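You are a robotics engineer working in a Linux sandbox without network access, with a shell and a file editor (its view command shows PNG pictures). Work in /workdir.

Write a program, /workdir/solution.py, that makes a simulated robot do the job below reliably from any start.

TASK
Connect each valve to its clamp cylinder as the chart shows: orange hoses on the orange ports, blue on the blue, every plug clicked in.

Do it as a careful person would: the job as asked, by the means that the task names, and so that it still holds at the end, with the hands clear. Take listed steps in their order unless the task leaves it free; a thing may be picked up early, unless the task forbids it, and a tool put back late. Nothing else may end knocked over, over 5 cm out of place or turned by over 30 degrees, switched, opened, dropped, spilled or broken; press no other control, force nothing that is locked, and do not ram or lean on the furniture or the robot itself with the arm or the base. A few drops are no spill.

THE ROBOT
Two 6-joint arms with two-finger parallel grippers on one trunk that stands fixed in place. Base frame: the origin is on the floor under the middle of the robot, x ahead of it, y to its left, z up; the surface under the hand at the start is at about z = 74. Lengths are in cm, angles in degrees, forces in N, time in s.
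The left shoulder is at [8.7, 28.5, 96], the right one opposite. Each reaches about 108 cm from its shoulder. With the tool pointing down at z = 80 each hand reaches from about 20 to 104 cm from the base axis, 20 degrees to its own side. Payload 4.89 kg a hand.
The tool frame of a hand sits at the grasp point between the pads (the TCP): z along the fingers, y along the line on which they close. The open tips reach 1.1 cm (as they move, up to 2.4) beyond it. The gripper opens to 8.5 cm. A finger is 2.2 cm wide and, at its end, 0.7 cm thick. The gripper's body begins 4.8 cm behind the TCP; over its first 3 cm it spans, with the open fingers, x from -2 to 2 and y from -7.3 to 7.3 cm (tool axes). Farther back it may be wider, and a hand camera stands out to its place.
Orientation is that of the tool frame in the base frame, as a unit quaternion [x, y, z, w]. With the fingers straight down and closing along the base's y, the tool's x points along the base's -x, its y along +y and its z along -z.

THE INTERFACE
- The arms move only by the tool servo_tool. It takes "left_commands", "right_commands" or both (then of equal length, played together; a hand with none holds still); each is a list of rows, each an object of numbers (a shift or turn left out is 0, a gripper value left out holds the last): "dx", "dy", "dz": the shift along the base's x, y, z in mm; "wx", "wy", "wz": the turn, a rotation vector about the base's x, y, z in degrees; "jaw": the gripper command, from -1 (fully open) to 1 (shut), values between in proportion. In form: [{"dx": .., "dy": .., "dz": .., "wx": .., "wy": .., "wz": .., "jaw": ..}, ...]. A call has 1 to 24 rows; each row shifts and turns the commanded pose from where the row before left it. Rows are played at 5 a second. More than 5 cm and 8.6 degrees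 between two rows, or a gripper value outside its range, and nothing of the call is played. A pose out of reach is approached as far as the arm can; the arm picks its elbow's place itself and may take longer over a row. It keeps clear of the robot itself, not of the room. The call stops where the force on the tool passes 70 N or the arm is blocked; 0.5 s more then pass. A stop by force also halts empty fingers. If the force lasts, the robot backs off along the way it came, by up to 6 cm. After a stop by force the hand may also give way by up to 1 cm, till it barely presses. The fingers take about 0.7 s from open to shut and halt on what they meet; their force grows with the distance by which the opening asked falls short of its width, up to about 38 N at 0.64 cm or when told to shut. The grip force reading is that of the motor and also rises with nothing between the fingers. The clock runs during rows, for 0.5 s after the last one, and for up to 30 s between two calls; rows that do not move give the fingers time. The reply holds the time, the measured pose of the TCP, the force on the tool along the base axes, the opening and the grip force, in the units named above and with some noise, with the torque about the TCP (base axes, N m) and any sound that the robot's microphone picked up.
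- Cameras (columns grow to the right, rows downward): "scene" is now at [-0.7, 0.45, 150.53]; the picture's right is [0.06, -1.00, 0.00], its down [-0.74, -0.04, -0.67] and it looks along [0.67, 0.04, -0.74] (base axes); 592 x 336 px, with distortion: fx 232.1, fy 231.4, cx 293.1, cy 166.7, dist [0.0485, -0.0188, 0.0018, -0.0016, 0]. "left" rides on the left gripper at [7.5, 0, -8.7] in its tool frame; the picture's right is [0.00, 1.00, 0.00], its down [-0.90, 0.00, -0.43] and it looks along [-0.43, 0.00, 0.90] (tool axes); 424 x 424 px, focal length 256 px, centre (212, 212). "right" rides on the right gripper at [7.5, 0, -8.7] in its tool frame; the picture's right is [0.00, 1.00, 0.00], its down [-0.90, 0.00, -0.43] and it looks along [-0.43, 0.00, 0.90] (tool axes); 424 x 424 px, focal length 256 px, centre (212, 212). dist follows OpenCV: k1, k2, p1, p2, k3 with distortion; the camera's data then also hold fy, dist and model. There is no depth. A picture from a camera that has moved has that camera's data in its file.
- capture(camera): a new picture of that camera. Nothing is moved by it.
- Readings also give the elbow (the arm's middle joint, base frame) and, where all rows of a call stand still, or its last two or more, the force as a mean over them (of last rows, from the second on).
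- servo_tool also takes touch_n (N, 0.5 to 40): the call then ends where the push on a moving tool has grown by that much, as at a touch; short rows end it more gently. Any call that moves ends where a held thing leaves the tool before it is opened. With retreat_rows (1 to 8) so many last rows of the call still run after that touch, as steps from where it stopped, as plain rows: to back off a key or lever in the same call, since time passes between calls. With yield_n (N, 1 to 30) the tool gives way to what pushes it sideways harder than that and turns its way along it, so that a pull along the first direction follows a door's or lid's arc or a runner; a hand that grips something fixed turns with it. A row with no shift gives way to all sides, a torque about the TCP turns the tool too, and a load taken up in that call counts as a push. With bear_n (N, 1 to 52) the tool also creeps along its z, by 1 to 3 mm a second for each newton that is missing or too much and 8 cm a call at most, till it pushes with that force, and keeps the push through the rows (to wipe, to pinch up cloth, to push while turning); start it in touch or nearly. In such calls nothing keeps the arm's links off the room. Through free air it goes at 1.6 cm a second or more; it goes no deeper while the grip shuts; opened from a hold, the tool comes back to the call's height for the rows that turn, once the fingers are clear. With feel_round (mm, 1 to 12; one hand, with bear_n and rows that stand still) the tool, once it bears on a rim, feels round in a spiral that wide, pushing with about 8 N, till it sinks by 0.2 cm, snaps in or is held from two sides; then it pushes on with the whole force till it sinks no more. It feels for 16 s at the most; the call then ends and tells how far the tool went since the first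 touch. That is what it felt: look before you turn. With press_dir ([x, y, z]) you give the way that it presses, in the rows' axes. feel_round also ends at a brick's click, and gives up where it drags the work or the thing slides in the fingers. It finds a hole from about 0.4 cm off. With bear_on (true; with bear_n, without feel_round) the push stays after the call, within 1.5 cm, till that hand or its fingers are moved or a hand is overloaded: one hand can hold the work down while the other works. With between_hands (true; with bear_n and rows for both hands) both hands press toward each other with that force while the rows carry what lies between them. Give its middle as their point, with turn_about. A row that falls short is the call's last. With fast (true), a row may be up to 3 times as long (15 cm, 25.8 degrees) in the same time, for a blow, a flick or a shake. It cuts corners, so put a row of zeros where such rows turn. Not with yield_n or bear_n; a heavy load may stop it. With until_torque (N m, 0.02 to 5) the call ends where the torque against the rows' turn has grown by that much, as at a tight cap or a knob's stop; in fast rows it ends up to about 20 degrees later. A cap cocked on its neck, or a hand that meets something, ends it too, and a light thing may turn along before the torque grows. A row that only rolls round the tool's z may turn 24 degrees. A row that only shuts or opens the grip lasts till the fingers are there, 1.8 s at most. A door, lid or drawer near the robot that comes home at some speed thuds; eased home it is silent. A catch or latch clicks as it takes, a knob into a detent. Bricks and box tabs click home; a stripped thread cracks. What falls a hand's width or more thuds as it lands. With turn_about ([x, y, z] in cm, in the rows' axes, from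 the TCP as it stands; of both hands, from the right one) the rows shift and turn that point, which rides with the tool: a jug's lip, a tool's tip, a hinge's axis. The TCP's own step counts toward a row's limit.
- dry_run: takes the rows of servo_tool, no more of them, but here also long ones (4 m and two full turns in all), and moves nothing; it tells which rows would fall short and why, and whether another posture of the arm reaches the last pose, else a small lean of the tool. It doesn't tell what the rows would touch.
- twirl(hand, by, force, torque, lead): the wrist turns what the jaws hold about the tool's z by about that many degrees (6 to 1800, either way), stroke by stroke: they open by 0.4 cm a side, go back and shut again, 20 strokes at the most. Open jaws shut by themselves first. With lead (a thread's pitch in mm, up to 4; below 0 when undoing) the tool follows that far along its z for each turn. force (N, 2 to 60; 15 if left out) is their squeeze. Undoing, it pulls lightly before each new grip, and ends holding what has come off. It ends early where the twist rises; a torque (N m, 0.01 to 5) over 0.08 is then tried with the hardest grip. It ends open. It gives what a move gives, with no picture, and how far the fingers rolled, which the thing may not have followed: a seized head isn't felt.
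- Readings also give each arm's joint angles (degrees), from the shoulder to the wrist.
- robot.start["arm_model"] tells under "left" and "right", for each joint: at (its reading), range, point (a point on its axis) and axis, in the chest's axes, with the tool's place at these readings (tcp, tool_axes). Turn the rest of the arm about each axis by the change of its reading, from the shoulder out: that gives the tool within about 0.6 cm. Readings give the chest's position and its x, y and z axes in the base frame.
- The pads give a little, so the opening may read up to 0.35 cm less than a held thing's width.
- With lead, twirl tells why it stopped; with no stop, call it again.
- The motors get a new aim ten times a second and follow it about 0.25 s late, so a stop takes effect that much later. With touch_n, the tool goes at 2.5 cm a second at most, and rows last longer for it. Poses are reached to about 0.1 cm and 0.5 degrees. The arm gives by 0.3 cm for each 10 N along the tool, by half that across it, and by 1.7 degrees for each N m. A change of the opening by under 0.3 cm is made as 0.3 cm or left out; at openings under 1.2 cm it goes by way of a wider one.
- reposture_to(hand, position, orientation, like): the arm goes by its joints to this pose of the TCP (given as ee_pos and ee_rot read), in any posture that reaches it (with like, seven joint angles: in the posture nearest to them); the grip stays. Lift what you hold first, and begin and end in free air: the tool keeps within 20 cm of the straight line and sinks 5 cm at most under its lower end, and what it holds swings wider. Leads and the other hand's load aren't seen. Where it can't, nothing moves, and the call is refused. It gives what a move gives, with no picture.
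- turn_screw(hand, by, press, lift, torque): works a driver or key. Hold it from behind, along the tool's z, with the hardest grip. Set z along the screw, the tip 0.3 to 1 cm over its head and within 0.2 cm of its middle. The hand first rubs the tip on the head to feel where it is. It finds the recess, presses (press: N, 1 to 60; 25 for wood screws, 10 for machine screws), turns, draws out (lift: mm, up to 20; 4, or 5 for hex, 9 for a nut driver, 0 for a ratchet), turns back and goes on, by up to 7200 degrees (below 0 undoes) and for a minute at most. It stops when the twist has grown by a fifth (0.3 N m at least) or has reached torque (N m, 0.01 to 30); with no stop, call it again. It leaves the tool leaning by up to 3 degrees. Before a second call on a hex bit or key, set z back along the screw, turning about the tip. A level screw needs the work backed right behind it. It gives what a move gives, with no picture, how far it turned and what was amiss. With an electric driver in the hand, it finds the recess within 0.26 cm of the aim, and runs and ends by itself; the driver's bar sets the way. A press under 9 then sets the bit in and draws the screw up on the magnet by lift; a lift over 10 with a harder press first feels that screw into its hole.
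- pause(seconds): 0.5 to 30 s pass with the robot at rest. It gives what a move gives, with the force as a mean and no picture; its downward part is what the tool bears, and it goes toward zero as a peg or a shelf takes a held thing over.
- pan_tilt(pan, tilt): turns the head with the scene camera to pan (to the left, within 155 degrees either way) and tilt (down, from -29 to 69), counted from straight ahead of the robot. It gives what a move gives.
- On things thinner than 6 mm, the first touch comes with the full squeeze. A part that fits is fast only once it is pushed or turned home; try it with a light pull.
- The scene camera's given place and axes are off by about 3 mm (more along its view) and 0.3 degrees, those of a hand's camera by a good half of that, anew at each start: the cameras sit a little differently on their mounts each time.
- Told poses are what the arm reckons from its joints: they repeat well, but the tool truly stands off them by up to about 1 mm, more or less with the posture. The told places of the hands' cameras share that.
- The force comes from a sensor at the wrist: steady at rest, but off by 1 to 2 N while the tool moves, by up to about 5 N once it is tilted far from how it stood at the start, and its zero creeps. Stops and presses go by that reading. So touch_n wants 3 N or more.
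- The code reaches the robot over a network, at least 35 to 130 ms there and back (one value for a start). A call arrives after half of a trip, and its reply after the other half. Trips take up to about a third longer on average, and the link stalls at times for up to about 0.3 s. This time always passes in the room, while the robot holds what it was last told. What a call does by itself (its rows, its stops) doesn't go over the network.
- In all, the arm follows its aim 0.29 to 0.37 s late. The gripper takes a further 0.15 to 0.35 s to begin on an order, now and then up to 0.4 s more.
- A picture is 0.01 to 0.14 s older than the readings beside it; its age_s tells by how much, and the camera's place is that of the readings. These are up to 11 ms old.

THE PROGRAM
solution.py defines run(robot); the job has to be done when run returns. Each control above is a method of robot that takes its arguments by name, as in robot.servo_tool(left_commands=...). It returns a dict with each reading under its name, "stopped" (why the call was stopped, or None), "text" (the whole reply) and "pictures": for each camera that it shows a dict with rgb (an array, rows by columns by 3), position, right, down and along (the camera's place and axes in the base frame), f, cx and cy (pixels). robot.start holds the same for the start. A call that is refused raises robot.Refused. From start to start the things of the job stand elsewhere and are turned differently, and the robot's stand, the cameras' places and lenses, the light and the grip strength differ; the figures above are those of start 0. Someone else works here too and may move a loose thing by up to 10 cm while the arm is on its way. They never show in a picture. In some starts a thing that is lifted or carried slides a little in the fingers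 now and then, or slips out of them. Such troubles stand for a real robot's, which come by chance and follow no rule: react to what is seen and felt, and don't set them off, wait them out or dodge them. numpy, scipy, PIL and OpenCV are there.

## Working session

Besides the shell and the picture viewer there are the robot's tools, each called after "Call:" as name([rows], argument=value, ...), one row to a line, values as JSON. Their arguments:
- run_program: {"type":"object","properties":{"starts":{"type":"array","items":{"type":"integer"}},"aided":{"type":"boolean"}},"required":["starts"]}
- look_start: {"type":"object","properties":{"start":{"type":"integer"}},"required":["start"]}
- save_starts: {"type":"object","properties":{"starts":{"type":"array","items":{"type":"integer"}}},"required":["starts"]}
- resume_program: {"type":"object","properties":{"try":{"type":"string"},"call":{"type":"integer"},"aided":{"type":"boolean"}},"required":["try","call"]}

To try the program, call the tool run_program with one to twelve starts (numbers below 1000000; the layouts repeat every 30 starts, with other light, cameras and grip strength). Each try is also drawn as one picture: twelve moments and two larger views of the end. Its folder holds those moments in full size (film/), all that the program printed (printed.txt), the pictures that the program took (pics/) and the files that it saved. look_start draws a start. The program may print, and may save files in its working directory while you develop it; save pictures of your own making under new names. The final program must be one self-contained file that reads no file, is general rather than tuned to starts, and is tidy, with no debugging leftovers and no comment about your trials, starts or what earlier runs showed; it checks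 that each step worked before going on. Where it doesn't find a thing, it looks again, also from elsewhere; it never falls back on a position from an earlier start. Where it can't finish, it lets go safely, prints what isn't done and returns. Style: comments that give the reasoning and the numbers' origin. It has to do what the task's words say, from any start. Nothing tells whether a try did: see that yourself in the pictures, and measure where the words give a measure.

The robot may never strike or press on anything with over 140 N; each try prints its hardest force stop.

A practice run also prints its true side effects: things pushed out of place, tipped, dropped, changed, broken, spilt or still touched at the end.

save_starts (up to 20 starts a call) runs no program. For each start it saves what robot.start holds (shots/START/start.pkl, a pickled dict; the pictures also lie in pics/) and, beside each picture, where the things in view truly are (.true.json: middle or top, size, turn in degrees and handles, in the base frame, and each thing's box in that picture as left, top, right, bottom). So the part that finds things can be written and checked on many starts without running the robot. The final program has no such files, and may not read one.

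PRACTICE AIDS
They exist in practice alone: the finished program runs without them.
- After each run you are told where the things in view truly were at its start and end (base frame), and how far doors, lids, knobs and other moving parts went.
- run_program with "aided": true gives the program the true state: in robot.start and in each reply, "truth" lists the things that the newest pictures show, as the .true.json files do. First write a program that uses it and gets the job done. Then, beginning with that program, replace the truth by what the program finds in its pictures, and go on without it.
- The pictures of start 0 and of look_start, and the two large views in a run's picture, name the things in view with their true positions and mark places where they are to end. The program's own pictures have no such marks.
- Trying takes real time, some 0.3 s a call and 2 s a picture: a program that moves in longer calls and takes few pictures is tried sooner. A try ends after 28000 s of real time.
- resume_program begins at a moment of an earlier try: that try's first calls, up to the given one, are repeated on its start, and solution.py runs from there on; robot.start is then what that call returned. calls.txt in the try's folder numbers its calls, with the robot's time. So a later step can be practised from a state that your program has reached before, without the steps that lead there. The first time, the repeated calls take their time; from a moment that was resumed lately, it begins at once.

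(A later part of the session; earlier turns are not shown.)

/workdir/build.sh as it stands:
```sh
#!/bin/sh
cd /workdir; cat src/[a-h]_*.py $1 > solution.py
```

```bash
cd /workdir && sed -n 330,640p src/g_job.py
```

```text
        raise Trouble("there is no place to lay the hose down")

    # ------------------------------------------------------------ from hand to hand
    def layouts(self, holder, turn, ends):
        last_bearing = azimuth_of(PORTS[ends[self.left].port] - PORTS[ends[self.right].port])
        last_bearing = 90 + wrap(last_bearing - 90)
        for across, taker_turn in product(range(180, -1, -45), (0, 90, -90, 45, -45)):
            # `across` leads from the right hand's plug to the left hand's.
            bearing = across if holder is self.right else across + 180
            leans = {holder: (bearing + turn) % 360, self.other(holder): (bearing + taker_turn) % 360}
            if 180 <= leans[self.right] <= 315 and 45 <= leans[self.left] <= 180:
                twist = sum(ends[hand].lean - leans[hand] for hand in self.hands) - 2 * (last_bearing - across)
                awkward = sum((wrap(leans[hand] - 112 * hand.side) / 90) ** 2 for hand in self.hands)
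                yield Layout(leans[holder], bearing, leans[self.other(holder)], (twist / 150) ** 2 + awkward)

    def spread(self, poses, grips):
        """The plugs of those poses upright over the arches' height, drawn 15 cm apart so that the hands can turn."""
        left, right = (grips[hand].carried_by(poses[hand]).tip * (1, 1, 0) for hand in self.hands)
        return {hand: upright(grips[hand], (left + right) / 2 + 7.5 * hand.side * unit(left - right) + ARCH_TOP * UP,
                              lean_of(poses[hand])) for hand in self.hands}

    def ways_in(self, ends, grips):
        """The hands' poses over the arches, where they turn in, and over the ports."""
        return [{hand: upright(grip, self.room.way_in(ends[hand])[stage], self.room.yaw + ends[hand].lean)
                 for hand, grip in grips.items()} for stage in range(3)]

    def plan_hand_over(self, holder):
        """Settles where the hose is to go. Gives a layout, the moves that lead to it, and the free
        plug's place; or None if the arms have no room for any."""
        taker, hang = self.other(holder), holder.hang
        now = {hand: self.pose(hand) for hand in self.hands}
        grips, fresh = {hand: hand.grip for hand in self.hands}, dict.fromkeys(self.hands, HANGING_GRIP)
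        tried = [layout.taker_lean for layout in self.tried_layouts]
        options = [(cost + layout.cost + 2 * tried.count(layout.taker_lean), ends, layout)
                   for cost, hose, ends in self.destinations() if hose % 2 == self.colour
                   for layout in self.layouts(holder, holder.turn, ends)]
        for _, ends, layout in sorted(options, key=lambda option: option[0]):
            for rise, x, y in product((0, 5), (FRONT, FRONT + 4, FRONT - 4), (0, 6, -6)):
                # However the hose hangs, its free plug is taken at the usual height.
                height = CARRY + rise + USUAL_HANG.centre[2] - hang.centre[2]
                tip = self.room.at(x, y, height) - hang.centre[0] / 2 * toward(layout.bearing)
                free = hang.carried_by(Pose(standing(tip).centre, yawed(layout.bearing)))
                side = toward(layout.taker_lean)
                held, taking = upright(holder.grip, tip, layout.holder_lean), pose_for(HANGING_GRIP, free, side)
                if taker.grip is None:
                    moves, leaving = [{holder: held, taker: now[taker]}], now[taker]
                else:
                    there = {holder: held, taker: pose_for(taker.grip, free, side)}
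                    moves, leaving = [self.spread(there, grips), there], there[taker].backed(8)
                taken = {holder: upright(HANGING_GRIP, tip, layout.holder_lean), taker: taking}
                onward = [taken, self.spread(taken, fresh), self.ways_in(ends, fresh)[0]]
                if (self.room.can_go({holder: [held], taker: [leaving, taking.backed(12), taking]})
                        and all(self.room.can_go({hand: [poses[hand] for poses in route] for hand in self.hands})
                                for route in ([now] + moves, onward))):
                    self.ends = ends
                    return layout, moves, free
        return None

    def find_hang(self, holder):
        """A hose that has kinked or twisted hangs its own way: it is held high and looked at from three sides."""
        taker, views, tip = self.other(holder), [], self.room.at(FRONT, 6 * holder.side, AIRING)
        self.move({holder: upright(holder.grip, tip, 90 * holder.side)}, step=3.0)
        held = self.held(holder)
        for azimuth in 90 * taker.side + np.array([0, -20, 20]):
            # From level with the held plug, all that hangs lower is in the free half of the picture.
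            pose = camera_pose(held.centre + 34 * toward(azimuth), azimuth, 58)
            if self.can_reach(taker, self.pose(taker), pose):
                self.move({taker: pose})
                views.append(self.look(taker))
        self.go_home([taker])
        for plug in plugs_in_space(views, self.colour, held.centre - 10 * UP):
            offset = plug.centre - held.centre
            # One that has stuck beside the holder's fingers can't be taken.
            if np.linalg.norm(offset) > 6 and np.linalg.norm(offset[:2]) < 16 and plug.centre[2] > TABLE + 3:
                bearing = azimuth_of(offset)
                holder.turn = lean_of(self.pose(holder)) - bearing
                holder.hang = plug.seen_from(Pose(held.centre, yawed(bearing)))
                return True
        return False

    def hand_over(self, holder):
        """The other hand takes the plug that hangs free. If it holds that plug badly, it first lets go of it."""
        taker = self.other(holder)
        plan = len(self.tried_layouts) < 4 and (holder.hang or self.find_hang(holder)) and self.plan_hand_over(holder)
        if not plan:
            return self.free_hands()
        layout, moves, free = plan
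        self.tried_layouts.append(layout)
        for goals in moves:
            self.move(goals)
        if taker.grip is not None:
            self.let_go([taker], 4.0)
        try:
            self.take(taker, free, 6.0, HANGING_GRIP, toward(layout.taker_lean), (0, 0, -5), 4.0)
        except NotSeen:
            holder.hang = None
            raise
        taker.turn, taker.sure = layout.taker_lean - layout.bearing - 180, True
        self.tried_layouts = []

    # ------------------------------------------------------------ onto the ports
    def press(self, hand, rows, **options):
        """Plays rows that press down. Unless they are stopped, the arm stays sprung, by 0.33 mm for
        each newton. That is eased to 6 N, which is more than the sensor's error, so that it never pulls."""
        if not self.play({hand: rows}, **options):
            self.play({hand: [{"dz": 0.33 * (float(self.reading(hand, "wrist_force")[2]) - 6)}]})

    def find_hole(self, hand, port, lean):
        """Feels for the hole with a push that can't shift the plug in the pads, which hold from 30 N up.
        The tip stops level with the port's top on the rim, and at least 0.6 lower at the seal."""
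        for along, across in PROBES:
            aim = port + along * toward(lean) + across * toward(lean + 90)
            self.move({hand: upright(hand.grip, aim + 0.5 * UP, lean)}, step=1.0)
            self.press(hand, [{"dz": -1.7}] * 20, touch_n=19)
            if self.held(hand).tip[2] < port[2] - 0.3:
                return True
            self.lift_out(hand, port)
        return False

    def push_home(self, hand):
        """Tells whether the plug has clicked. That takes about 22 N, and hoses that lean on the gripper
        up to 6 N more. A plug that jams, as it may if it stands a little askew, is rocked about its
        tip by 3 degrees each way under that push."""
        rocking = [{axis: turn} for axis in ("wx", "wy") for turn in (1.5, 1.5, -1.5, -1.5, -1.5, -1.5, 1.5, 1.5)]
        about_tip = (self.pose(hand).R @ hand.grip.tip).tolist()
        for rows, options in (([{"dz": -1.7}] * 24, {"touch_n": 30}),
                              (rocking, {"bear_n": 31, "press_dir": [0, 0, -1], "turn_about": about_tip})):
            if self.heard(*CLICK):
                return True
            self.press(hand, rows, **options)
        return self.heard(*CLICK)

    def lift_out(self, hand, port):
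        """Straight up, till the tip is clear of the port. A latched or jammed plug springs the arm first."""
        for _ in range(3):
            if self.held(hand).tip[2] < port[2] + 0.5:
                self.move_toward({hand: self.pose(hand).shifted((port[2] + 1 - self.held(hand).tip[2]) * UP)}, step=0.5)

    def find_port(self, hand, index):
        """The port as this hand's camera sees it from close by. The same camera has measured the
        plug, so that its errors, and the arm's, fall out."""
        rig, seen = fit_rig(self.look(hand), self.room.rig, 0.2, 0.05, (5, 3, 2))
        return (rig if seen[index] > 0.3 else self.room.rig).place(PORTS[index])

    def plug_in(self, hand, end, port):
        self.heard(*CLICK)           # forgets any earlier click
        if self.find_hole(hand, port, self.room.yaw + end.lean) and self.push_home(hand):
            self.room.seated.add(end.port)
            # The latch has 0.2 of play, so the plug is left pressed to the bottom of it.
            return self.press(hand, [{}] * 3, bear_n=18, press_dir=[0, 0, -1])
        # Either the plug has shifted in the fingers or a hose is in the way; the next try allows for both.
        hand.sure = self.flat_grip_holds = False
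        self.failed_ends.append((hand, end))
        raise Trouble("the plug did not click in")

    def connect(self):
        grips = {hand: hand.grip for hand in self.hands}
        high, entry, over = self.ways_in(self.ends, grips)
        self.at_ports, self.inspected = True, False
        try:
            self.move(self.spread({hand: self.pose(hand) for hand in self.hands}, grips))
            self.move(high)
            self.move(entry, step=2.5)
            if any(end.run for end in self.ends.values()):
                self.move(over, step=1.5)
        except Blocked:
            self.failed_ends += self.ends.items()
            raise
        ports = {hand: self.find_port(hand, end.port) for hand, end in self.ends.items()}
        # The shallower grip is the likelier to need changing, which is easier while no plug is in.
        for hand in sorted(self.hands, key=lambda hand: hand.grip.centre[0]):
            self.plug_in(hand, self.ends[hand], ports[hand])
        self.tried_grasps, self.failed_ends, self.at_ports = [], [], False
        self.let_go(self.hands, 2.7)
        self.go_home(self.hands)

    # ------------------------------------------------------------ checking and mending
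    def inspect(self):
        """Looks at the rig from one side after another, till every plug that has clicked in has been
        seen in its place. Any other has been pulled out again."""
        unseen = set(self.room.seated)
        for hand, azimuths in ((self.left, (160, 130, 95, 180)), (self.right, (200, 230, 265, 185))):
            for azimuth in azimuths:
                pose = camera_pose(self.room.at(-8, 0, TABLE + 33) + 23 * toward(self.room.yaw + azimuth),
                                   self.room.yaw + azimuth, 26)
                if unseen and self.can_reach(hand, self.pose(hand), pose):
                    self.move({hand: pose})
                    view = self.look(hand)
                    unseen = {port for port in unseen if not shows_seated(view, port % 2, self.room.port(port))}
            self.go_home([hand])
        self.room.seated -= unseen
        self.inspected = True

    def unplug(self, port):
        """Takes hold of a hose by the plug that is still in, coming in the way a gripper leaves."""
        ways = [(cost, hand, end) for hand in self.hands for end, cost
                in zip(self.order.ends[hand, port], self.order.costs(hand, port, self.done(), self.failed_ends))]
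        _, hand, end = min(ways, key=lambda way: way[0])
        self.failed_ends.append((hand, end))
        pose = upright(HANGING_GRIP, self.room.way_in(end)[-1], self.room.yaw + end.lean)
        self.move({hand: pose.backed(24)}, jaw=3.2)
        self.move({hand: pose.backed(5)}, step=2.0)
        self.move({hand: pose}, step=0.4, touch_n=12)
        self.shut(hand)
        hand.grip, hand.hang, hand.sure = HANGING_GRIP, None, True
        self.colour, self.ends, self.tried_layouts, self.at_ports = port % 2, {hand: end}, [], True
        self.recover()

    def recover(self):
        """Brings the hands to where a next step can begin: empty ones home, the others clear of the rig."""
        # A hose that has left one hand but is fast at that end can't be carried off by the other.
        tied = self.at_ports and any(hand.grip is None and end.port in self.room.seated
                                     for hand, end in self.ends.items())
        empty = [hand for hand in self.hands
                 if (hand.grip is None or tied) and np.linalg.norm(self.pose(hand).p - self.home(hand).p) > 2]
        if empty:
            self.let_go(empty, 3.2)
            self.go_home(empty)
        if self.at_ports and self.holders():
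            self.leave_ports(self.holders())
        self.at_ports = False

    def leave_ports(self, holders):
        """Pulls out what has been plugged in and goes back the way it came."""
        for hand in holders:
            self.lift_out(hand, self.room.port(self.ends[hand].port))
            self.room.seated.discard(self.ends[hand].port)
        for goals in self.ways_in(self.ends, {hand: hand.grip for hand in holders})[::-1]:
            if any(goal.p[2] > self.pose(hand).p[2] for hand, goal in goals.items()):
                self.move_toward(goals, step=2.0)
        if len(holders) == 1:
            # The free plug hangs lower and has to clear the arches too.
            self.move_toward({holders[0]: self.pose(holders[0]).shifted(14 * UP)}, step=2.0)
            self.move({holders[0]: self.front(holders[0], holders[0].grip, ARCH_TOP + 14)}, step=3.0)
        elif all(hand.sure for hand in holders):
            self.left.sure = False       # handing over anew also plans the way anew

    def free_hands(self):
        """Lays down the hose in hand."""
        holders = self.holders()
        if len(holders) == 2:
            for z in (ARCH_TOP, TABLE + 1.5):
                self.move({hand: upright(hand.grip, self.room.at(FRONT, 9 * hand.side, z), 90 * hand.side)
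                           for hand in holders})
            self.let_go(holders, 4.0)
            self.go_home(holders)
        elif holders:
            self.set_down(holders[0])

    # ------------------------------------------------------------ step by step
    def step(self):
        holders, done = self.holders(), self.done()
        unsure = [hand for hand in holders if not hand.sure]
        half_on = self.room.seated.difference(*(self.order.ports[hose] for hose in done))
        if len(holders) == 1:
            self.hand_over(holders[0])
        elif unsure:
            self.hand_over(self.other(unsure[0]))
        elif holders:
            self.connect()
        elif self.heard("pop") or len(done) == 8:
            self.inspect()
        elif half_on:
            self.unplug(min(half_on))
        else:
            self.pick()

    def work(self):
        """Each step is chosen from what the hands hold and what is on the rig, so after any trouble the
        job goes on from there. Steps that end well but lead nowhere are counted too."""
        most, troubles, steps, orderly = 0, 0, 0, True
        while troubles < PATIENCE and steps < 4 * PATIENCE:
            if orderly and self.inspected and len(self.done()) == 8:
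                break
            try:
                if orderly:
                    self.step()
                else:
                    self.recover()
                orderly = True
            except Trouble as trouble:
                print(f"Trouble: {trouble}")
                troubles, orderly = troubles + 1, False
            steps += 1
            if len(self.done()) > most:
                most, troubles, steps = len(self.done()), 0, 0


def run(robot):
    job = Job(robot)
    try:
        job.find_rig()
        job.find_links()
    except Trouble as trouble:
        print(f"No hose is connected: {trouble}")
        return
    job.work()
    try:
        job.recover()
        job.free_hands()
    except Trouble as trouble:
        print(f"Trouble: {trouble}")
        for hand in job.hands:
            hand.grip = None
        job.open_to(job.hands, 4.0)
    missing = [f"{COLOUR_NAMES[valve % 2]} V{valve // 2 + 1} to C{cylinder // 2 - 3}"
               for valve, cylinder in job.order.ports if valve not in job.done()]
    print("Not connected: " + ", ".join(missing) if missing else "All eight hoses are on, every plug clicked in.")
```

```bash
cd /workdir && cat src/y_debug.py; cat ed.py off.py lf mkres.py t29.py t28.py; ls runs | tail -20
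```

```text
# ======== debugging layer
import json as _json, traceback as _tb, time as _time
np.set_printoptions(precision=2, suppress=True, linewidth=200)
_LOG = []
_J = [None]
_TRUTH = [None]
def _log(*a):
    j = _J[0]
    _LOG.append("%6.1f " % (j.now.get("time_s", 0) if j else 0) + " ".join(map(str, a)))
    open("log.txt", "a").write(_LOG[-1] + "\n")
def _fmt(x):
    if isinstance(x, Hand): return x.name
    if isinstance(x, View): return "view"
    if isinstance(x, dict): return "{" + ",".join(_fmt(k) + ":" + _fmt(v) for k, v in x.items()) + "}"
    if isinstance(x, Loose): return "Loose(%s,%d,side%d,w%d,x%d)" % (_fmt(x.plug), x.colour, x.side, x.whole, x.crosses)
    if isinstance(x, Grasp): return "Grasp(%.1f,slant%d,%s,%.1f)" % (x.cost, round(np.degrees(np.arcsin(x.grip.axis[0]))), x.grip.centre, x.opening)
    if isinstance(x, Pick): return "Pick(%.1f,%s)" % (x.cost, ",".join(map(_fmt, x[1:4])))
    if isinstance(x, list) and x and isinstance(x[0], (Pose, dict, View)): return "[%d]" % len(x)
    if isinstance(x, Pose): return "P" + str(x.p)
    if isinstance(x, Plug): return "Plug%s%s" % (x.centre, x.axis)
    if isinstance(x, (tuple, list)): return "(" + ",".join(map(_fmt, x)) + ")"
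    if isinstance(x, (float, np.floating)): return "%.2f" % x
    return str(x)
def _trace(name, args=True, res=False):
    if not hasattr(Job, name): return
    f = getattr(Job, name)
    def g(self, *a, **k):
        _J[0] = self
        _log(name, _fmt(a) if args else "")
        try:
            r = f(self, *a, **k)
        except Trouble as e:
            if not getattr(e, "_told", 0): _log("  TROUBLE in", name, ":", e); e._told = 1
            raise
        if res: _log("  ->", _fmt(r))
        return r
    setattr(Job, name, g)
for _n in ("pick", "hand_over", "connect", "let_go", "recover", "set_down", "take", "unplug", "free_hands"): _trace(_n, False)
_pi0 = Job.plug_in
def _pi(self, hand, end, port):
    _log("plug_in", hand.name, _fmt(end), "port off", self.room.rig.local(port) - PORTS[end.port])
    _pi0(self, hand, end, port)
    F = np.array([toward(end.lean), toward(end.lean + 90), UP]).T
    _log("  SEAT", hand.name, "slant%d" % round(np.degrees(np.arcsin(hand.grip.axis[0]))), (self.held(hand).tip - port) @ F)
Job.plug_in = _pi
_trace("plug_in", False)
for _n in ("search", "plan_hand_over", "draw_out"): _trace(_n, False, True)
_fh0 = Job.find_hang
def _fh(self, holder):
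    r = _fh0(self, holder); _log("find_hang", r, _fmt(holder.hang), "turn %.0f" % holder.turn, _true_free(self, holder)); return r
Job.find_hang = _fh
def _things():
    t = _TRUTH[0]
    return [] if not t else t["things"] if isinstance(t, dict) else t
def _true_free(self, holder):
    h = self.held(holder); c = h.centre + 0.7 * h.axis
    ps = sorted((np.array(t["centre"]) - c for t in _things() if COLOUR_NAMES[self.colour] + " hose plug" in t["name"]), key=np.linalg.norm)
    return "true plugs rel " + " ".join(str(p.round(1)) for p in ps[:2])
_pic0 = Driver.picture
def _pic(self, camera):
    r = self.robot.capture(camera=camera)
    _TRUTH[0] = r.get("truth")
    return View(r["pictures"][camera])
Driver.picture = _pic
def _true_err(self, hand):
    if not _TRUTH[0] or hand.grip is None: return ""
    h = self.held(hand); c = h.centre + 0.7 * h.axis
    ps = [np.array(t["centre"]) for t in (_TRUTH[0]["things"] if isinstance(_TRUTH[0], dict) else _TRUTH[0]) if "plug" in t["name"]]
    if not ps: return ""
    p = min(ps, key=lambda p: np.linalg.norm(p - c))
    F = frame(h.axis, self.pose(hand).R[:, 0])
    return "true(out,y,along)=%s" % ((p - c) @ F)
_tk0 = Job.take
def _tk(self, hand, guess, *a):
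    _tk0(self, hand, guess, *a)
    _log("  grip", hand.name, _fmt(hand.grip), "gap %.2f %.0fN" % (self.reading(hand, "finger_gap"), self.reading(hand, "grip_force")), "off", self.held(hand).centre - guess.centre, "axis", self.held(hand).axis)
Job.take = _tk
_fp0 = Job.find_port
def _fp(self, hand, i):
    r = _fp0(self, hand, i); _log("  hover", hand.name, "F", self.reading(hand, "wrist_force"), _true_err(self, hand)); return r
Job.find_port = _fp
_mv0 = Driver.move
def _mv(self, goals, *a, **k):
    try: return _mv0(self, goals, *a, **k)
    except Blocked as e:
        if "touch_n" not in k: _log("  BLOCKED", {h.name: (g.p - self.pose(h).p).round(1).tolist() for h, g in goals.items()}, " ".join(self.now.get("text", "").split())[:330])
        raise
Driver.move = _mv
_st0 = Job.step
class _Stop(Exception): pass
_LIMIT = 2400
def _st(self):
    if self.now.get("time_s", 0) > _LIMIT: raise _Stop("time")
    return _st0(self)
Job.step = _st
_in0 = Job.inspect
def _in(self):
    before = set(self.room.seated); _log("inspect"); _in0(self); _log("  INSPECT unseen", before - self.room.seated)
Job.inspect = _in
_play0 = Driver.play
def _play(self, rows, **o):
    r = _play0(self, rows, **o)
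    if r or o or self.now.get("heard"):
        for h in rows:
            _log("   play", h.name, o if len(str(o)) < 70 else list(o), "|", r and r.replace(": the force on the tool changed by as much as was asked; the commanded pose now lies on the row's line, as far along as the tool got", " touch"), "|", self.now.get("heard") or "", "F", self.reading(h, "wrist_force"),
                 "tip %s" % self.room.rig.local(self.held(h).tip) if h.grip is not None else "tcp %s" % self.pose(h).p)
    return r
Driver.play = _play
_run0 = run
def run(robot):
    try:
        _run0(robot)
    except Exception as e:
        _log(_tb.format_exc()); print("EXC", repr(e))
        for c in ("scene", "left", "right"): robot.capture(camera=c)
    print("done", len(_J[0].done()), "sounds", _J[0].sounds)
def sub(f,a,b):
    s=open(f).read(); assert s.count(a)==1,(f,a,s.count(a)); open(f,'w').write(s.replace(a,b))
def between(f,a,b,new):
    s=open(f).read(); i=s.index(a); k=s.index(b,i); open(f,'w').write(s[:i]+new+s[k:])
A,ARM,C,D,B,F,G=['src/'+n+'.py' for n in 'a_geometry b_arms c_view d_vision e_bench f_plan g_job'.split()]
import json,glob,cv2,numpy as np,importlib,sys,os,re
np.set_printoptions(precision=2,suppress=True,linewidth=170)
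def pic(f):
    d=json.load(open(f[:-4]+'.json')); d['rgb']=cv2.imread(f)[...,::-1].copy(); return d
def pics(run,cam='*'): return sorted(glob.glob(f'runs/{run}/pics/*_{cam}.png'),key=lambda f:int(os.path.basename(f).split('_')[0]))
def mont(ims,cols,out='v/a.png'):
    H=max(i.shape[0] for i in ims); W=max(i.shape[1] for i in ims)
    ims=[cv2.copyMakeBorder(np.ascontiguousarray(i),0,H-i.shape[0],0,W-i.shape[1],0) for i in ims]
    while len(ims)%cols: ims.append(ims[0]*0)
    cv2.imwrite(out,np.vstack([np.hstack(ims[r:r+cols]) for r in range(0,len(ims),cols)])[...,::-1])
S=[29,7,16,12,27,9,8,6,3,15,25,10]
RIG=np.round(np.load('rigs.npy')[:,:2]/5)*5
def overlay(so,v,c,q,half=60,k=4):
    m=v.project(q.centre).round().astype(int); im=cv2.getRectSubPix(v.rgb.astype(np.uint8),(2*half+1,2*half+1),(float(m[0]),float(m[1]))); im=cv2.resize(im,None,fx=k,fy=k,interpolation=cv2.INTER_CUBIC)
    for p in list(v.project(so.sleeve_outline(q,c,v)[1]))+[v.project(q.tip)]:
        cv2.circle(im,tuple(((p-m+half+.5)*k-.5).round().astype(int).tolist()),1,(0,255,0),-1)
    return im
def pics_at(run,t0,t1=None):
    t1=t0+.6 if t1 is None else t1
    caps=[l.split() for l in open(f'runs/{run}/calls.txt') if 'capture' in l]
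    fs=pics(run)
    fs=fs[len(fs)-len(caps):]
    return [f for f,c in zip(fs,caps) if t0-.6<=float(c[1])<=t1]
#!/bin/sh
# lf RUN t0 t1
awk -v a=$2 -v b=$3 '$1>=a && $1<=b' /workdir/runs/$1/log.txt | sed "s/  */ /g; s/{'touch_n': /t/; s/stopped in row /r/; s/ (right hand)//; s/ (left hand)//; s/ true(out,y,along).*//; s/play //; s/\['bear_n', 'press_dir', 'turn_about'\]/wig/" | grep -v -E "^ ?[0-9.]+ (plug_in|take|choose|plan_hand_over) *$" | cut -c1-${4:-170}
# mkres.py RUN TIME NHOSES -> src/z_resume.py ; prints the call number
from off import *
import pickle
from solution import *
run,t,n=sys.argv[1],float(sys.argv[2]),int(sys.argv[3]); s=int(run.split('start')[1])
calls=[l.split() for l in open(f'runs/{run}/calls.txt') if l.split()[0].rstrip(':').isdigit()]
call=[c for c in calls if float(c[1])<=t+.05 and 'servo' in ' '.join(c)][-1]; print(call[:4])
st=pickle.load(open(f'shots/{s}/start.pkl','rb')) if os.path.exists(f'shots/{s}') else None
sh={};rigs=[]
for h in('right','left'):
    v=View(pic(pics(run,h)[1])); k=finger_skew(v); v.position-=k*v.axes[0]; r=fit_rig(v,spot_rig(v),.5,1,(5,3,2))[0]; sh[h]=[float(-k),0,float(r.p[2]-79)]; rigs.append(np.r_[r.p[:2],79,azimuth_of(r.R[:,0])])
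rig=np.mean(rigs,0); links,m=read_chart(View(pic(pics(run,'left')[2])),rig_pose(*rig))
seated=set(); last=None
for l in open(f'runs/{run}/log.txt'):
    w=l.split()
    try:
        if float(w[0])>t: break
    except Exception: continue
    if w[1]=='connect': cur=set()
    if w[1]=='plug_in' and len(w)>3: last=int(w[3][1:].split(',')[0])
    if w[1]=='SEAT':
        cur.add(last)
        if len(cur)==2: seated|=cur
print(sorted(seated),rig,sh)
open('src/z_resume.py','w').write(f'''
false=False
_ST={json.dumps({k:st[k] for k in ("arm_model","chest position")})}
def run(robot):
    global _LIMIT
    _LIMIT=robot.start["time_s"]+700
    robot.start.update(robot.pause(seconds=0.5)); robot.start.update(_ST)
    j=Job(robot); _J[0]=j
    j.room=Room(rig_pose(*{rig.tolist()})); j.room.chart=({m}-21,{m}+21); j.order=Order(j.room,j.hands,{tuple(map(int,links))}); j.room.seated={seated or 'set()'}
    for h in j.hands: h.lens_shift=np.array({sh}[h.name])
    goal=len(j.done())+{n}; s0=j.step
    def step():
        if len(j.done())>=goal and goal<8: raise _Stop("enough")
        s0()
    j.step=step
    try: j.work()
    except Exception as e: _log(_tb.format_exc()); print("EXC",repr(e))
    print("done",len(j.done()))
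''')
from off import *
from solution import *
run='035_start53'
sh={};rigs=[]
for h in('right','left'):
    v=View(pic(pics(run,h)[1])); k=finger_skew(v); v.position-=k*v.axes[0]; r=fit_rig(v,spot_rig(v),.5,1,(5,3,2))[0]; sh[h]=np.array([float(-k),0,float(r.p[2]-79)]); rigs.append(np.r_[r.p[:2],79,azimuth_of(r.R[:,0])])
print(rigs,sh); rig=rig_pose(*np.mean(rigs,0)); ims=[]
for f in pics_at(run,823,860):
    v=View(pic(f)); h='left' if 'left' in f else 'right'; v.position+=sh[h]@v.axes
    im=cv2.resize(v.rgb.astype(np.uint8),None,fx=3,fy=3,interpolation=cv2.INTER_CUBIC); row=[]
    for port in range(16):
        centre = standing(rig.place(PORTS[port]) - SEAT_DEPTH * UP).centre
        rim = SLEEVE_RADIUS * toward(azimuth_of(v.position - centre) + np.array([-30, 0, 30]))
        points = centre + rim[:, None] + np.array([-0.6, 0, 0.6])[:, None] * UP
        row.append(v.shade(port%2,points).min())
        for p in v.project(points).reshape(-1,2): cv2.circle(im,tuple(((p+.5)*3).round().astype(int).tolist()),1,(0,255,0),-1)
    print(f[-14:],np.array(row)); ims.append(im[150:750,250:1050])
mont([ims[i] for i in (0,2,4,6)],2)
from off import *
import pickle,time
import solution
from solution import *
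exec(open('t20.py').read().split('SB=')[0].split('from solution import *')[1])
ims=[]
for run,t0,t1,s in (('027_start38',926,975,8),('027_start4',1352,1400,4),('027_start0',1000,1051,0),('027_start4',1110,1160,4)):
  j=Job(Fake(s)); solution._J[0]=j
  v0=View(pic(pics(run,'right')[1])); rig=spot_rig(v0); rig=fit_rig(v0,rig,.5,1,(5,3,2))[0].at_height(79); print(rig.p)
  j.room=Room(rig); j.room.chart=(-21,21); j.order=Order(j.room,j.hands,(2,0,3,1)); j.go_home(j.hands)
  j.room.seated=set(range(16))-{7,11}
  views=[View(pic(f)) for f in pics_at(run,t0,t1)]
  j.loose=[i for v in views for i in survey_bench(v,rig)]
  t=time.time()
  P=[]; m0=j.move
  def mv(g,**k): P.extend((h.name,p) for h,p in g.items()); return m0(g,**k)
  j.move=mv; j.reading0=j.reading
  j.reading=lambda h,n: np.array(0.6) if n=='finger_gap' else j.reading0(h,n)
  r=j.draw_out(views,(0,1),rig.p); print(r,time.time()-t,[(h,p.p.round(1).tolist()) for h,p in P[:5]])
  best=sorted(views,key=lambda v:-sum(len(list(spot_tubes(v,c))) for c in (0,1)))[:3]
  for v in best:
    im=v.rgb.astype(np.uint8).copy()
    for c in (0,1):
      for p,a in spot_tubes(v,c):
        q=v.project(np.array([p-toward(a+90)*.8,p+toward(a+90)*.8])).round().astype(int); cv2.line(im,tuple(q[0].tolist()),tuple(q[1].tolist()),(255,255,0),1)
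    if r: cv2.circle(im,tuple(v.project(P[1][1].p-2.2*UP).round().astype(int).tolist()),8,(255,0,0),1)
    ims.append(im[:300])
mont(ims,3)
027_start47
027_start48
029_start38
030_start38
031_start38
032_start38
033_start4
034_start7
035_start32
035_start41
035_start42
035_start49
035_start50
035_start51
035_start52
035_start53
035_start54
035_start56
035_start58
035_start59
```

```bash
cd /workdir && ./build.sh && python t29.py && ./lf 035_start53 800 900 | head -40; for r in runs/035_*; do echo $r $(grep -c "inspect" $r/log.txt) $(grep INSPECT $r/log.txt | tr '\n' ' ' | cut -c1-200); done
```

```text
[array([84.89, -4.76, 79.  ,  0.28]), array([84.95, -4.61, 79.  ,  0.29])] {'right': array([-0.25,  0.  ,  0.38]), 'left': array([ 0.09,  0.  , -0.14])}
s/509_left.png [ 0.21  0.06  0.19 -0.49  0.12  0.05 -0.31  0.06 -0.35  0.13  0.16  0.13  0.13  0.09  0.12  0.07]
s/512_left.png [ 0.14  0.06  0.21  0.03 -0.03 -0.31  0.11 -0.44  0.23  0.14  0.13  0.11  0.15  0.08 -0.33  0.02]
s/515_left.png [ 0.18  0.06  0.11  0.04  0.12 -0.21 -0.06 -0.24  0.2   0.12  0.16  0.14  0.12  0.06  0.11  0.06]
s/518_left.png [ 0.23  0.12  0.21  0.11 -0.29  0.1   0.16  0.08  0.26  0.2  -0.39  0.12  0.19  0.13  0.16  0.09]
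/523_right.png [ 0.35  0.18  0.26  0.18  0.37  0.12  0.15 -0.05  0.37  0.26  0.32  0.16  0.25  0.22  0.21  0.24]
/526_right.png [ 0.39  0.29  0.32  0.19  0.27 -0.51 -0.4   0.09  0.32  0.21  0.24  0.19  0.35  0.23  0.23  0.22]
/529_right.png [ 0.33 -0.05 -0.24  0.16  0.12  0.14  0.22  0.19 -0.36  0.18  0.32  0.12  0.3   0.19  0.29  0.12]
/532_right.png [ 0.35  0.17  0.36  0.18 -0.06  0.14  0.19 -0.15  0.39  0.27 -0.39  0.15 -0.37  0.17  0.26  0.14]
 801.1 left t30} | r12 touch | F [ 1.3 -3.3 2.7] tip [-15.17 3.67 -0.31]
 805.0 left wig | None | snap F [-3.7 0.2 23.9] tip [-15.39 3.7 -1.05]
 807.2 left {'bear_n': 18, 'press_dir': [0, 0, -1]} | None | F [-1.5 -0.8 18.1] tip [-15.39 3.71 -1.04]
 808.1 SEAT left slant40 [-0.28 0.06 -1.21]
 808.1 let_go 
 822.8 inspect
 860.3 INSPECT unseen {11, 3, 5, 7}
 860.3 unplug 
 876.0 left t12} | None | F [0.8 1.2 1.6] tcp [68.31 8.04 81.89]
 877.3 recover 
 879.6 left {} | None | pop F [ 1.4 1.3 -0.1] tip [-15.69 11.94 0.92]
 889.0 TROUBLE in recover : the plug slipped out of the left hand
 889.0 recover 
 889.0 let_go 
runs/035_start32 1 1089.7 INSPECT unseen set()
runs/035_start41 2 605.7 INSPECT unseen set() 1030.9 INSPECT unseen set()
runs/035_start42 1 1149.6 INSPECT unseen set()
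runs/035_start49 1 1004.5 INSPECT unseen set()
runs/035_start50 1 1192.6 INSPECT unseen set()
runs/035_start51 1 928.6 INSPECT unseen set()
runs/035_start52 1 878.9 INSPECT unseen set()
runs/035_start53 4 860.3 INSPECT unseen {11, 3, 5, 7} 939.5 INSPECT unseen set() 1017.8 INSPECT unseen {1} 1091.1 INSPECT unseen set()
runs/035_start54 1 843.4 INSPECT unseen set()
runs/035_start56 1 863.8 INSPECT unseen set()
runs/035_start58 1 1825.4 INSPECT unseen set()
runs/035_start59 0
```

View /workdir/v/a.png

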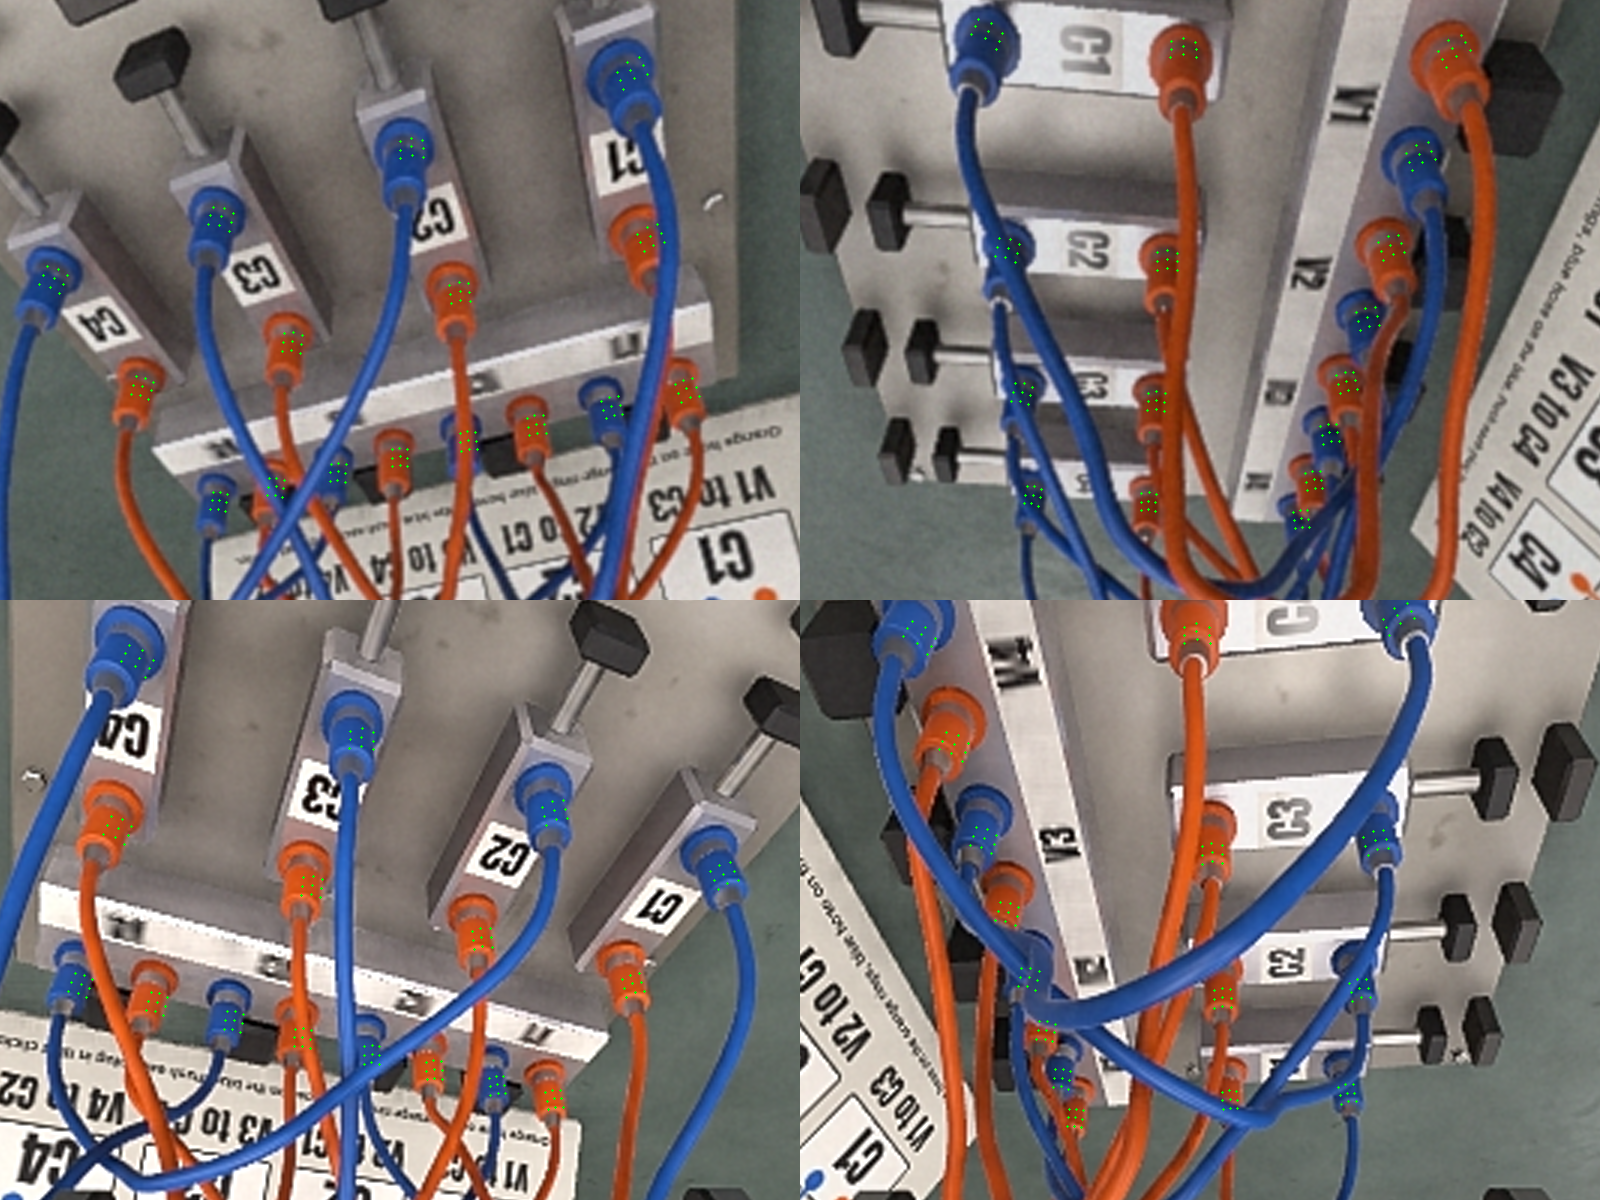

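```bash
cd /workdir && ls runs/035_start53 runs/035_start53/pics | head -30; for r in runs/035_*; do echo $r $(grep SEAT $r/log.txt | awk '{gsub(/[\[\]]/," "); s+=$NF; n++} END {printf "%.2f n=%d", s/n, n}'); done; cat runs/035_start53/pics/509_left.json | head -c 1500
```

```text
runs/035_start53:
calls.txt
film
film.png
log.txt
pics
printed.txt
solution.py

runs/035_start53/pics:
000_left.json
000_left.png
000_right.json
000_right.png
000_scene.json
000_scene.png
004_right.json
004_right.png
009_left.json
009_left.png
012_left.json
012_left.png
015_left.json
015_left.png
016_right.json
016_right.png
020_left.json
020_left.png
024_left.json
024_left.png
runs/035_start32 -1.32 n=16
runs/035_start41 -1.38 n=17
runs/035_start42 -1.41 n=16
runs/035_start49 -1.39 n=16
runs/035_start50 -1.36 n=16
runs/035_start51 -1.39 n=16
runs/035_start52 -1.36 n=16
runs/035_start53 -1.38 n=16
runs/035_start54 -1.41 n=16
runs/035_start56 -1.37 n=16
runs/035_start58 -1.35 n=16
runs/035_start59 -1.41 n=14
{"position": [55.32, 3.07, 107.05], "right": [0.3349, 0.9422, -0.0001], "down": [0.5885, -0.209, 0.781], "along": [0.736, -0.2616, -0.6245], "f": 255.5, "cx": 212.0, "cy": 212.0, "age_s": 0.092}
```

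```bash
cd /workdir && ./lf 035_start53 0 820 | grep -E "SEAT|port off" | cut -c1-120
```

```text
 94.7 plug_in left (8,135,0) port off [ 0.1 -0.29 0.19]
 105.7 SEAT left slant36 [-0.16 0.01 -1.37]
 105.7 plug_in right (2,225,0) port off [ 0.07 -0.42 -0.23]
 117.2 SEAT right slant40 [-0.09 -0.08 -1.38]
 184.1 plug_in right (3,225,0) port off [ 0.01 -0.42 -0.22]
 195.7 SEAT right slant36 [-0.08 -0.03 -1.38]
 195.7 plug_in left (9,135,0) port off [ 0.11 -0.21 0.16]
 206.0 SEAT left slant40 [-0.13 0.06 -1.33]
 273.3 plug_in left (1,105,4) port off [ 0.03 -0.33 0.22]
 284.6 SEAT left slant36 [-0.19 0.02 -1.46]
 284.6 plug_in right (13,225,0) port off [-0.02 -0.32 -0.18]
 295.4 SEAT right slant40 [-0.03 0. -1.47]
 360.1 plug_in left (0,120,0) port off [ 0.08 -0.31 0.16]
 371.2 SEAT left slant36 [-0.19 0.02 -1.27]
 371.2 plug_in right (12,255,0) port off [ 0.03 -0.32 -0.19]
 381.7 SEAT right slant40 [ 0.08 -0. -1.51]
 449.0 plug_in right (4,270,0) port off [ 0.05 -0.41 -0.14]
 460.2 SEAT right slant36 [-0.01 -0.01 -1.45]
 460.2 plug_in left (14,165,0) port off [ 0.03 -0.28 0.15]
 471.3 SEAT left slant40 [-0.02 0.03 -1.34]
 540.5 plug_in left (15,150,0) port off [ 0.01 -0.28 0.12]
 551.8 SEAT left slant36 [-0.17 -0.02 -1.33]
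 551.8 plug_in right (5,270,4) port off [ 0.02 -0.36 -0.22]
 562.4 SEAT right slant40 [-0.01 -0.01 -1.25]
 633.7 plug_in right (6,270,0) port off [ 0.02 -0.42 -0.26]
 641.4 SEAT right slant36 [ 0.03 -0.04 -1.36]
 641.4 plug_in left (10,180,4) port off [ 0.11 -0.19 0.16]
 652.5 SEAT left slant40 [-0.01 0.09 -1.31]
 717.1 plug_in right (7,240,0) port off [-0.06 -0.43 -0.29]
 773.4 plug_in right (7,270,0) port off [-0. -0.44 -0.26]
 788.6 SEAT right slant40 [-0.15 -0.06 -1.7 ]
 788.6 plug_in left (11,165,0) port off [ 0.05 -0.15 0.17]
 808.1 SEAT left slant40 [-0.28 0.06 -1.21]
```

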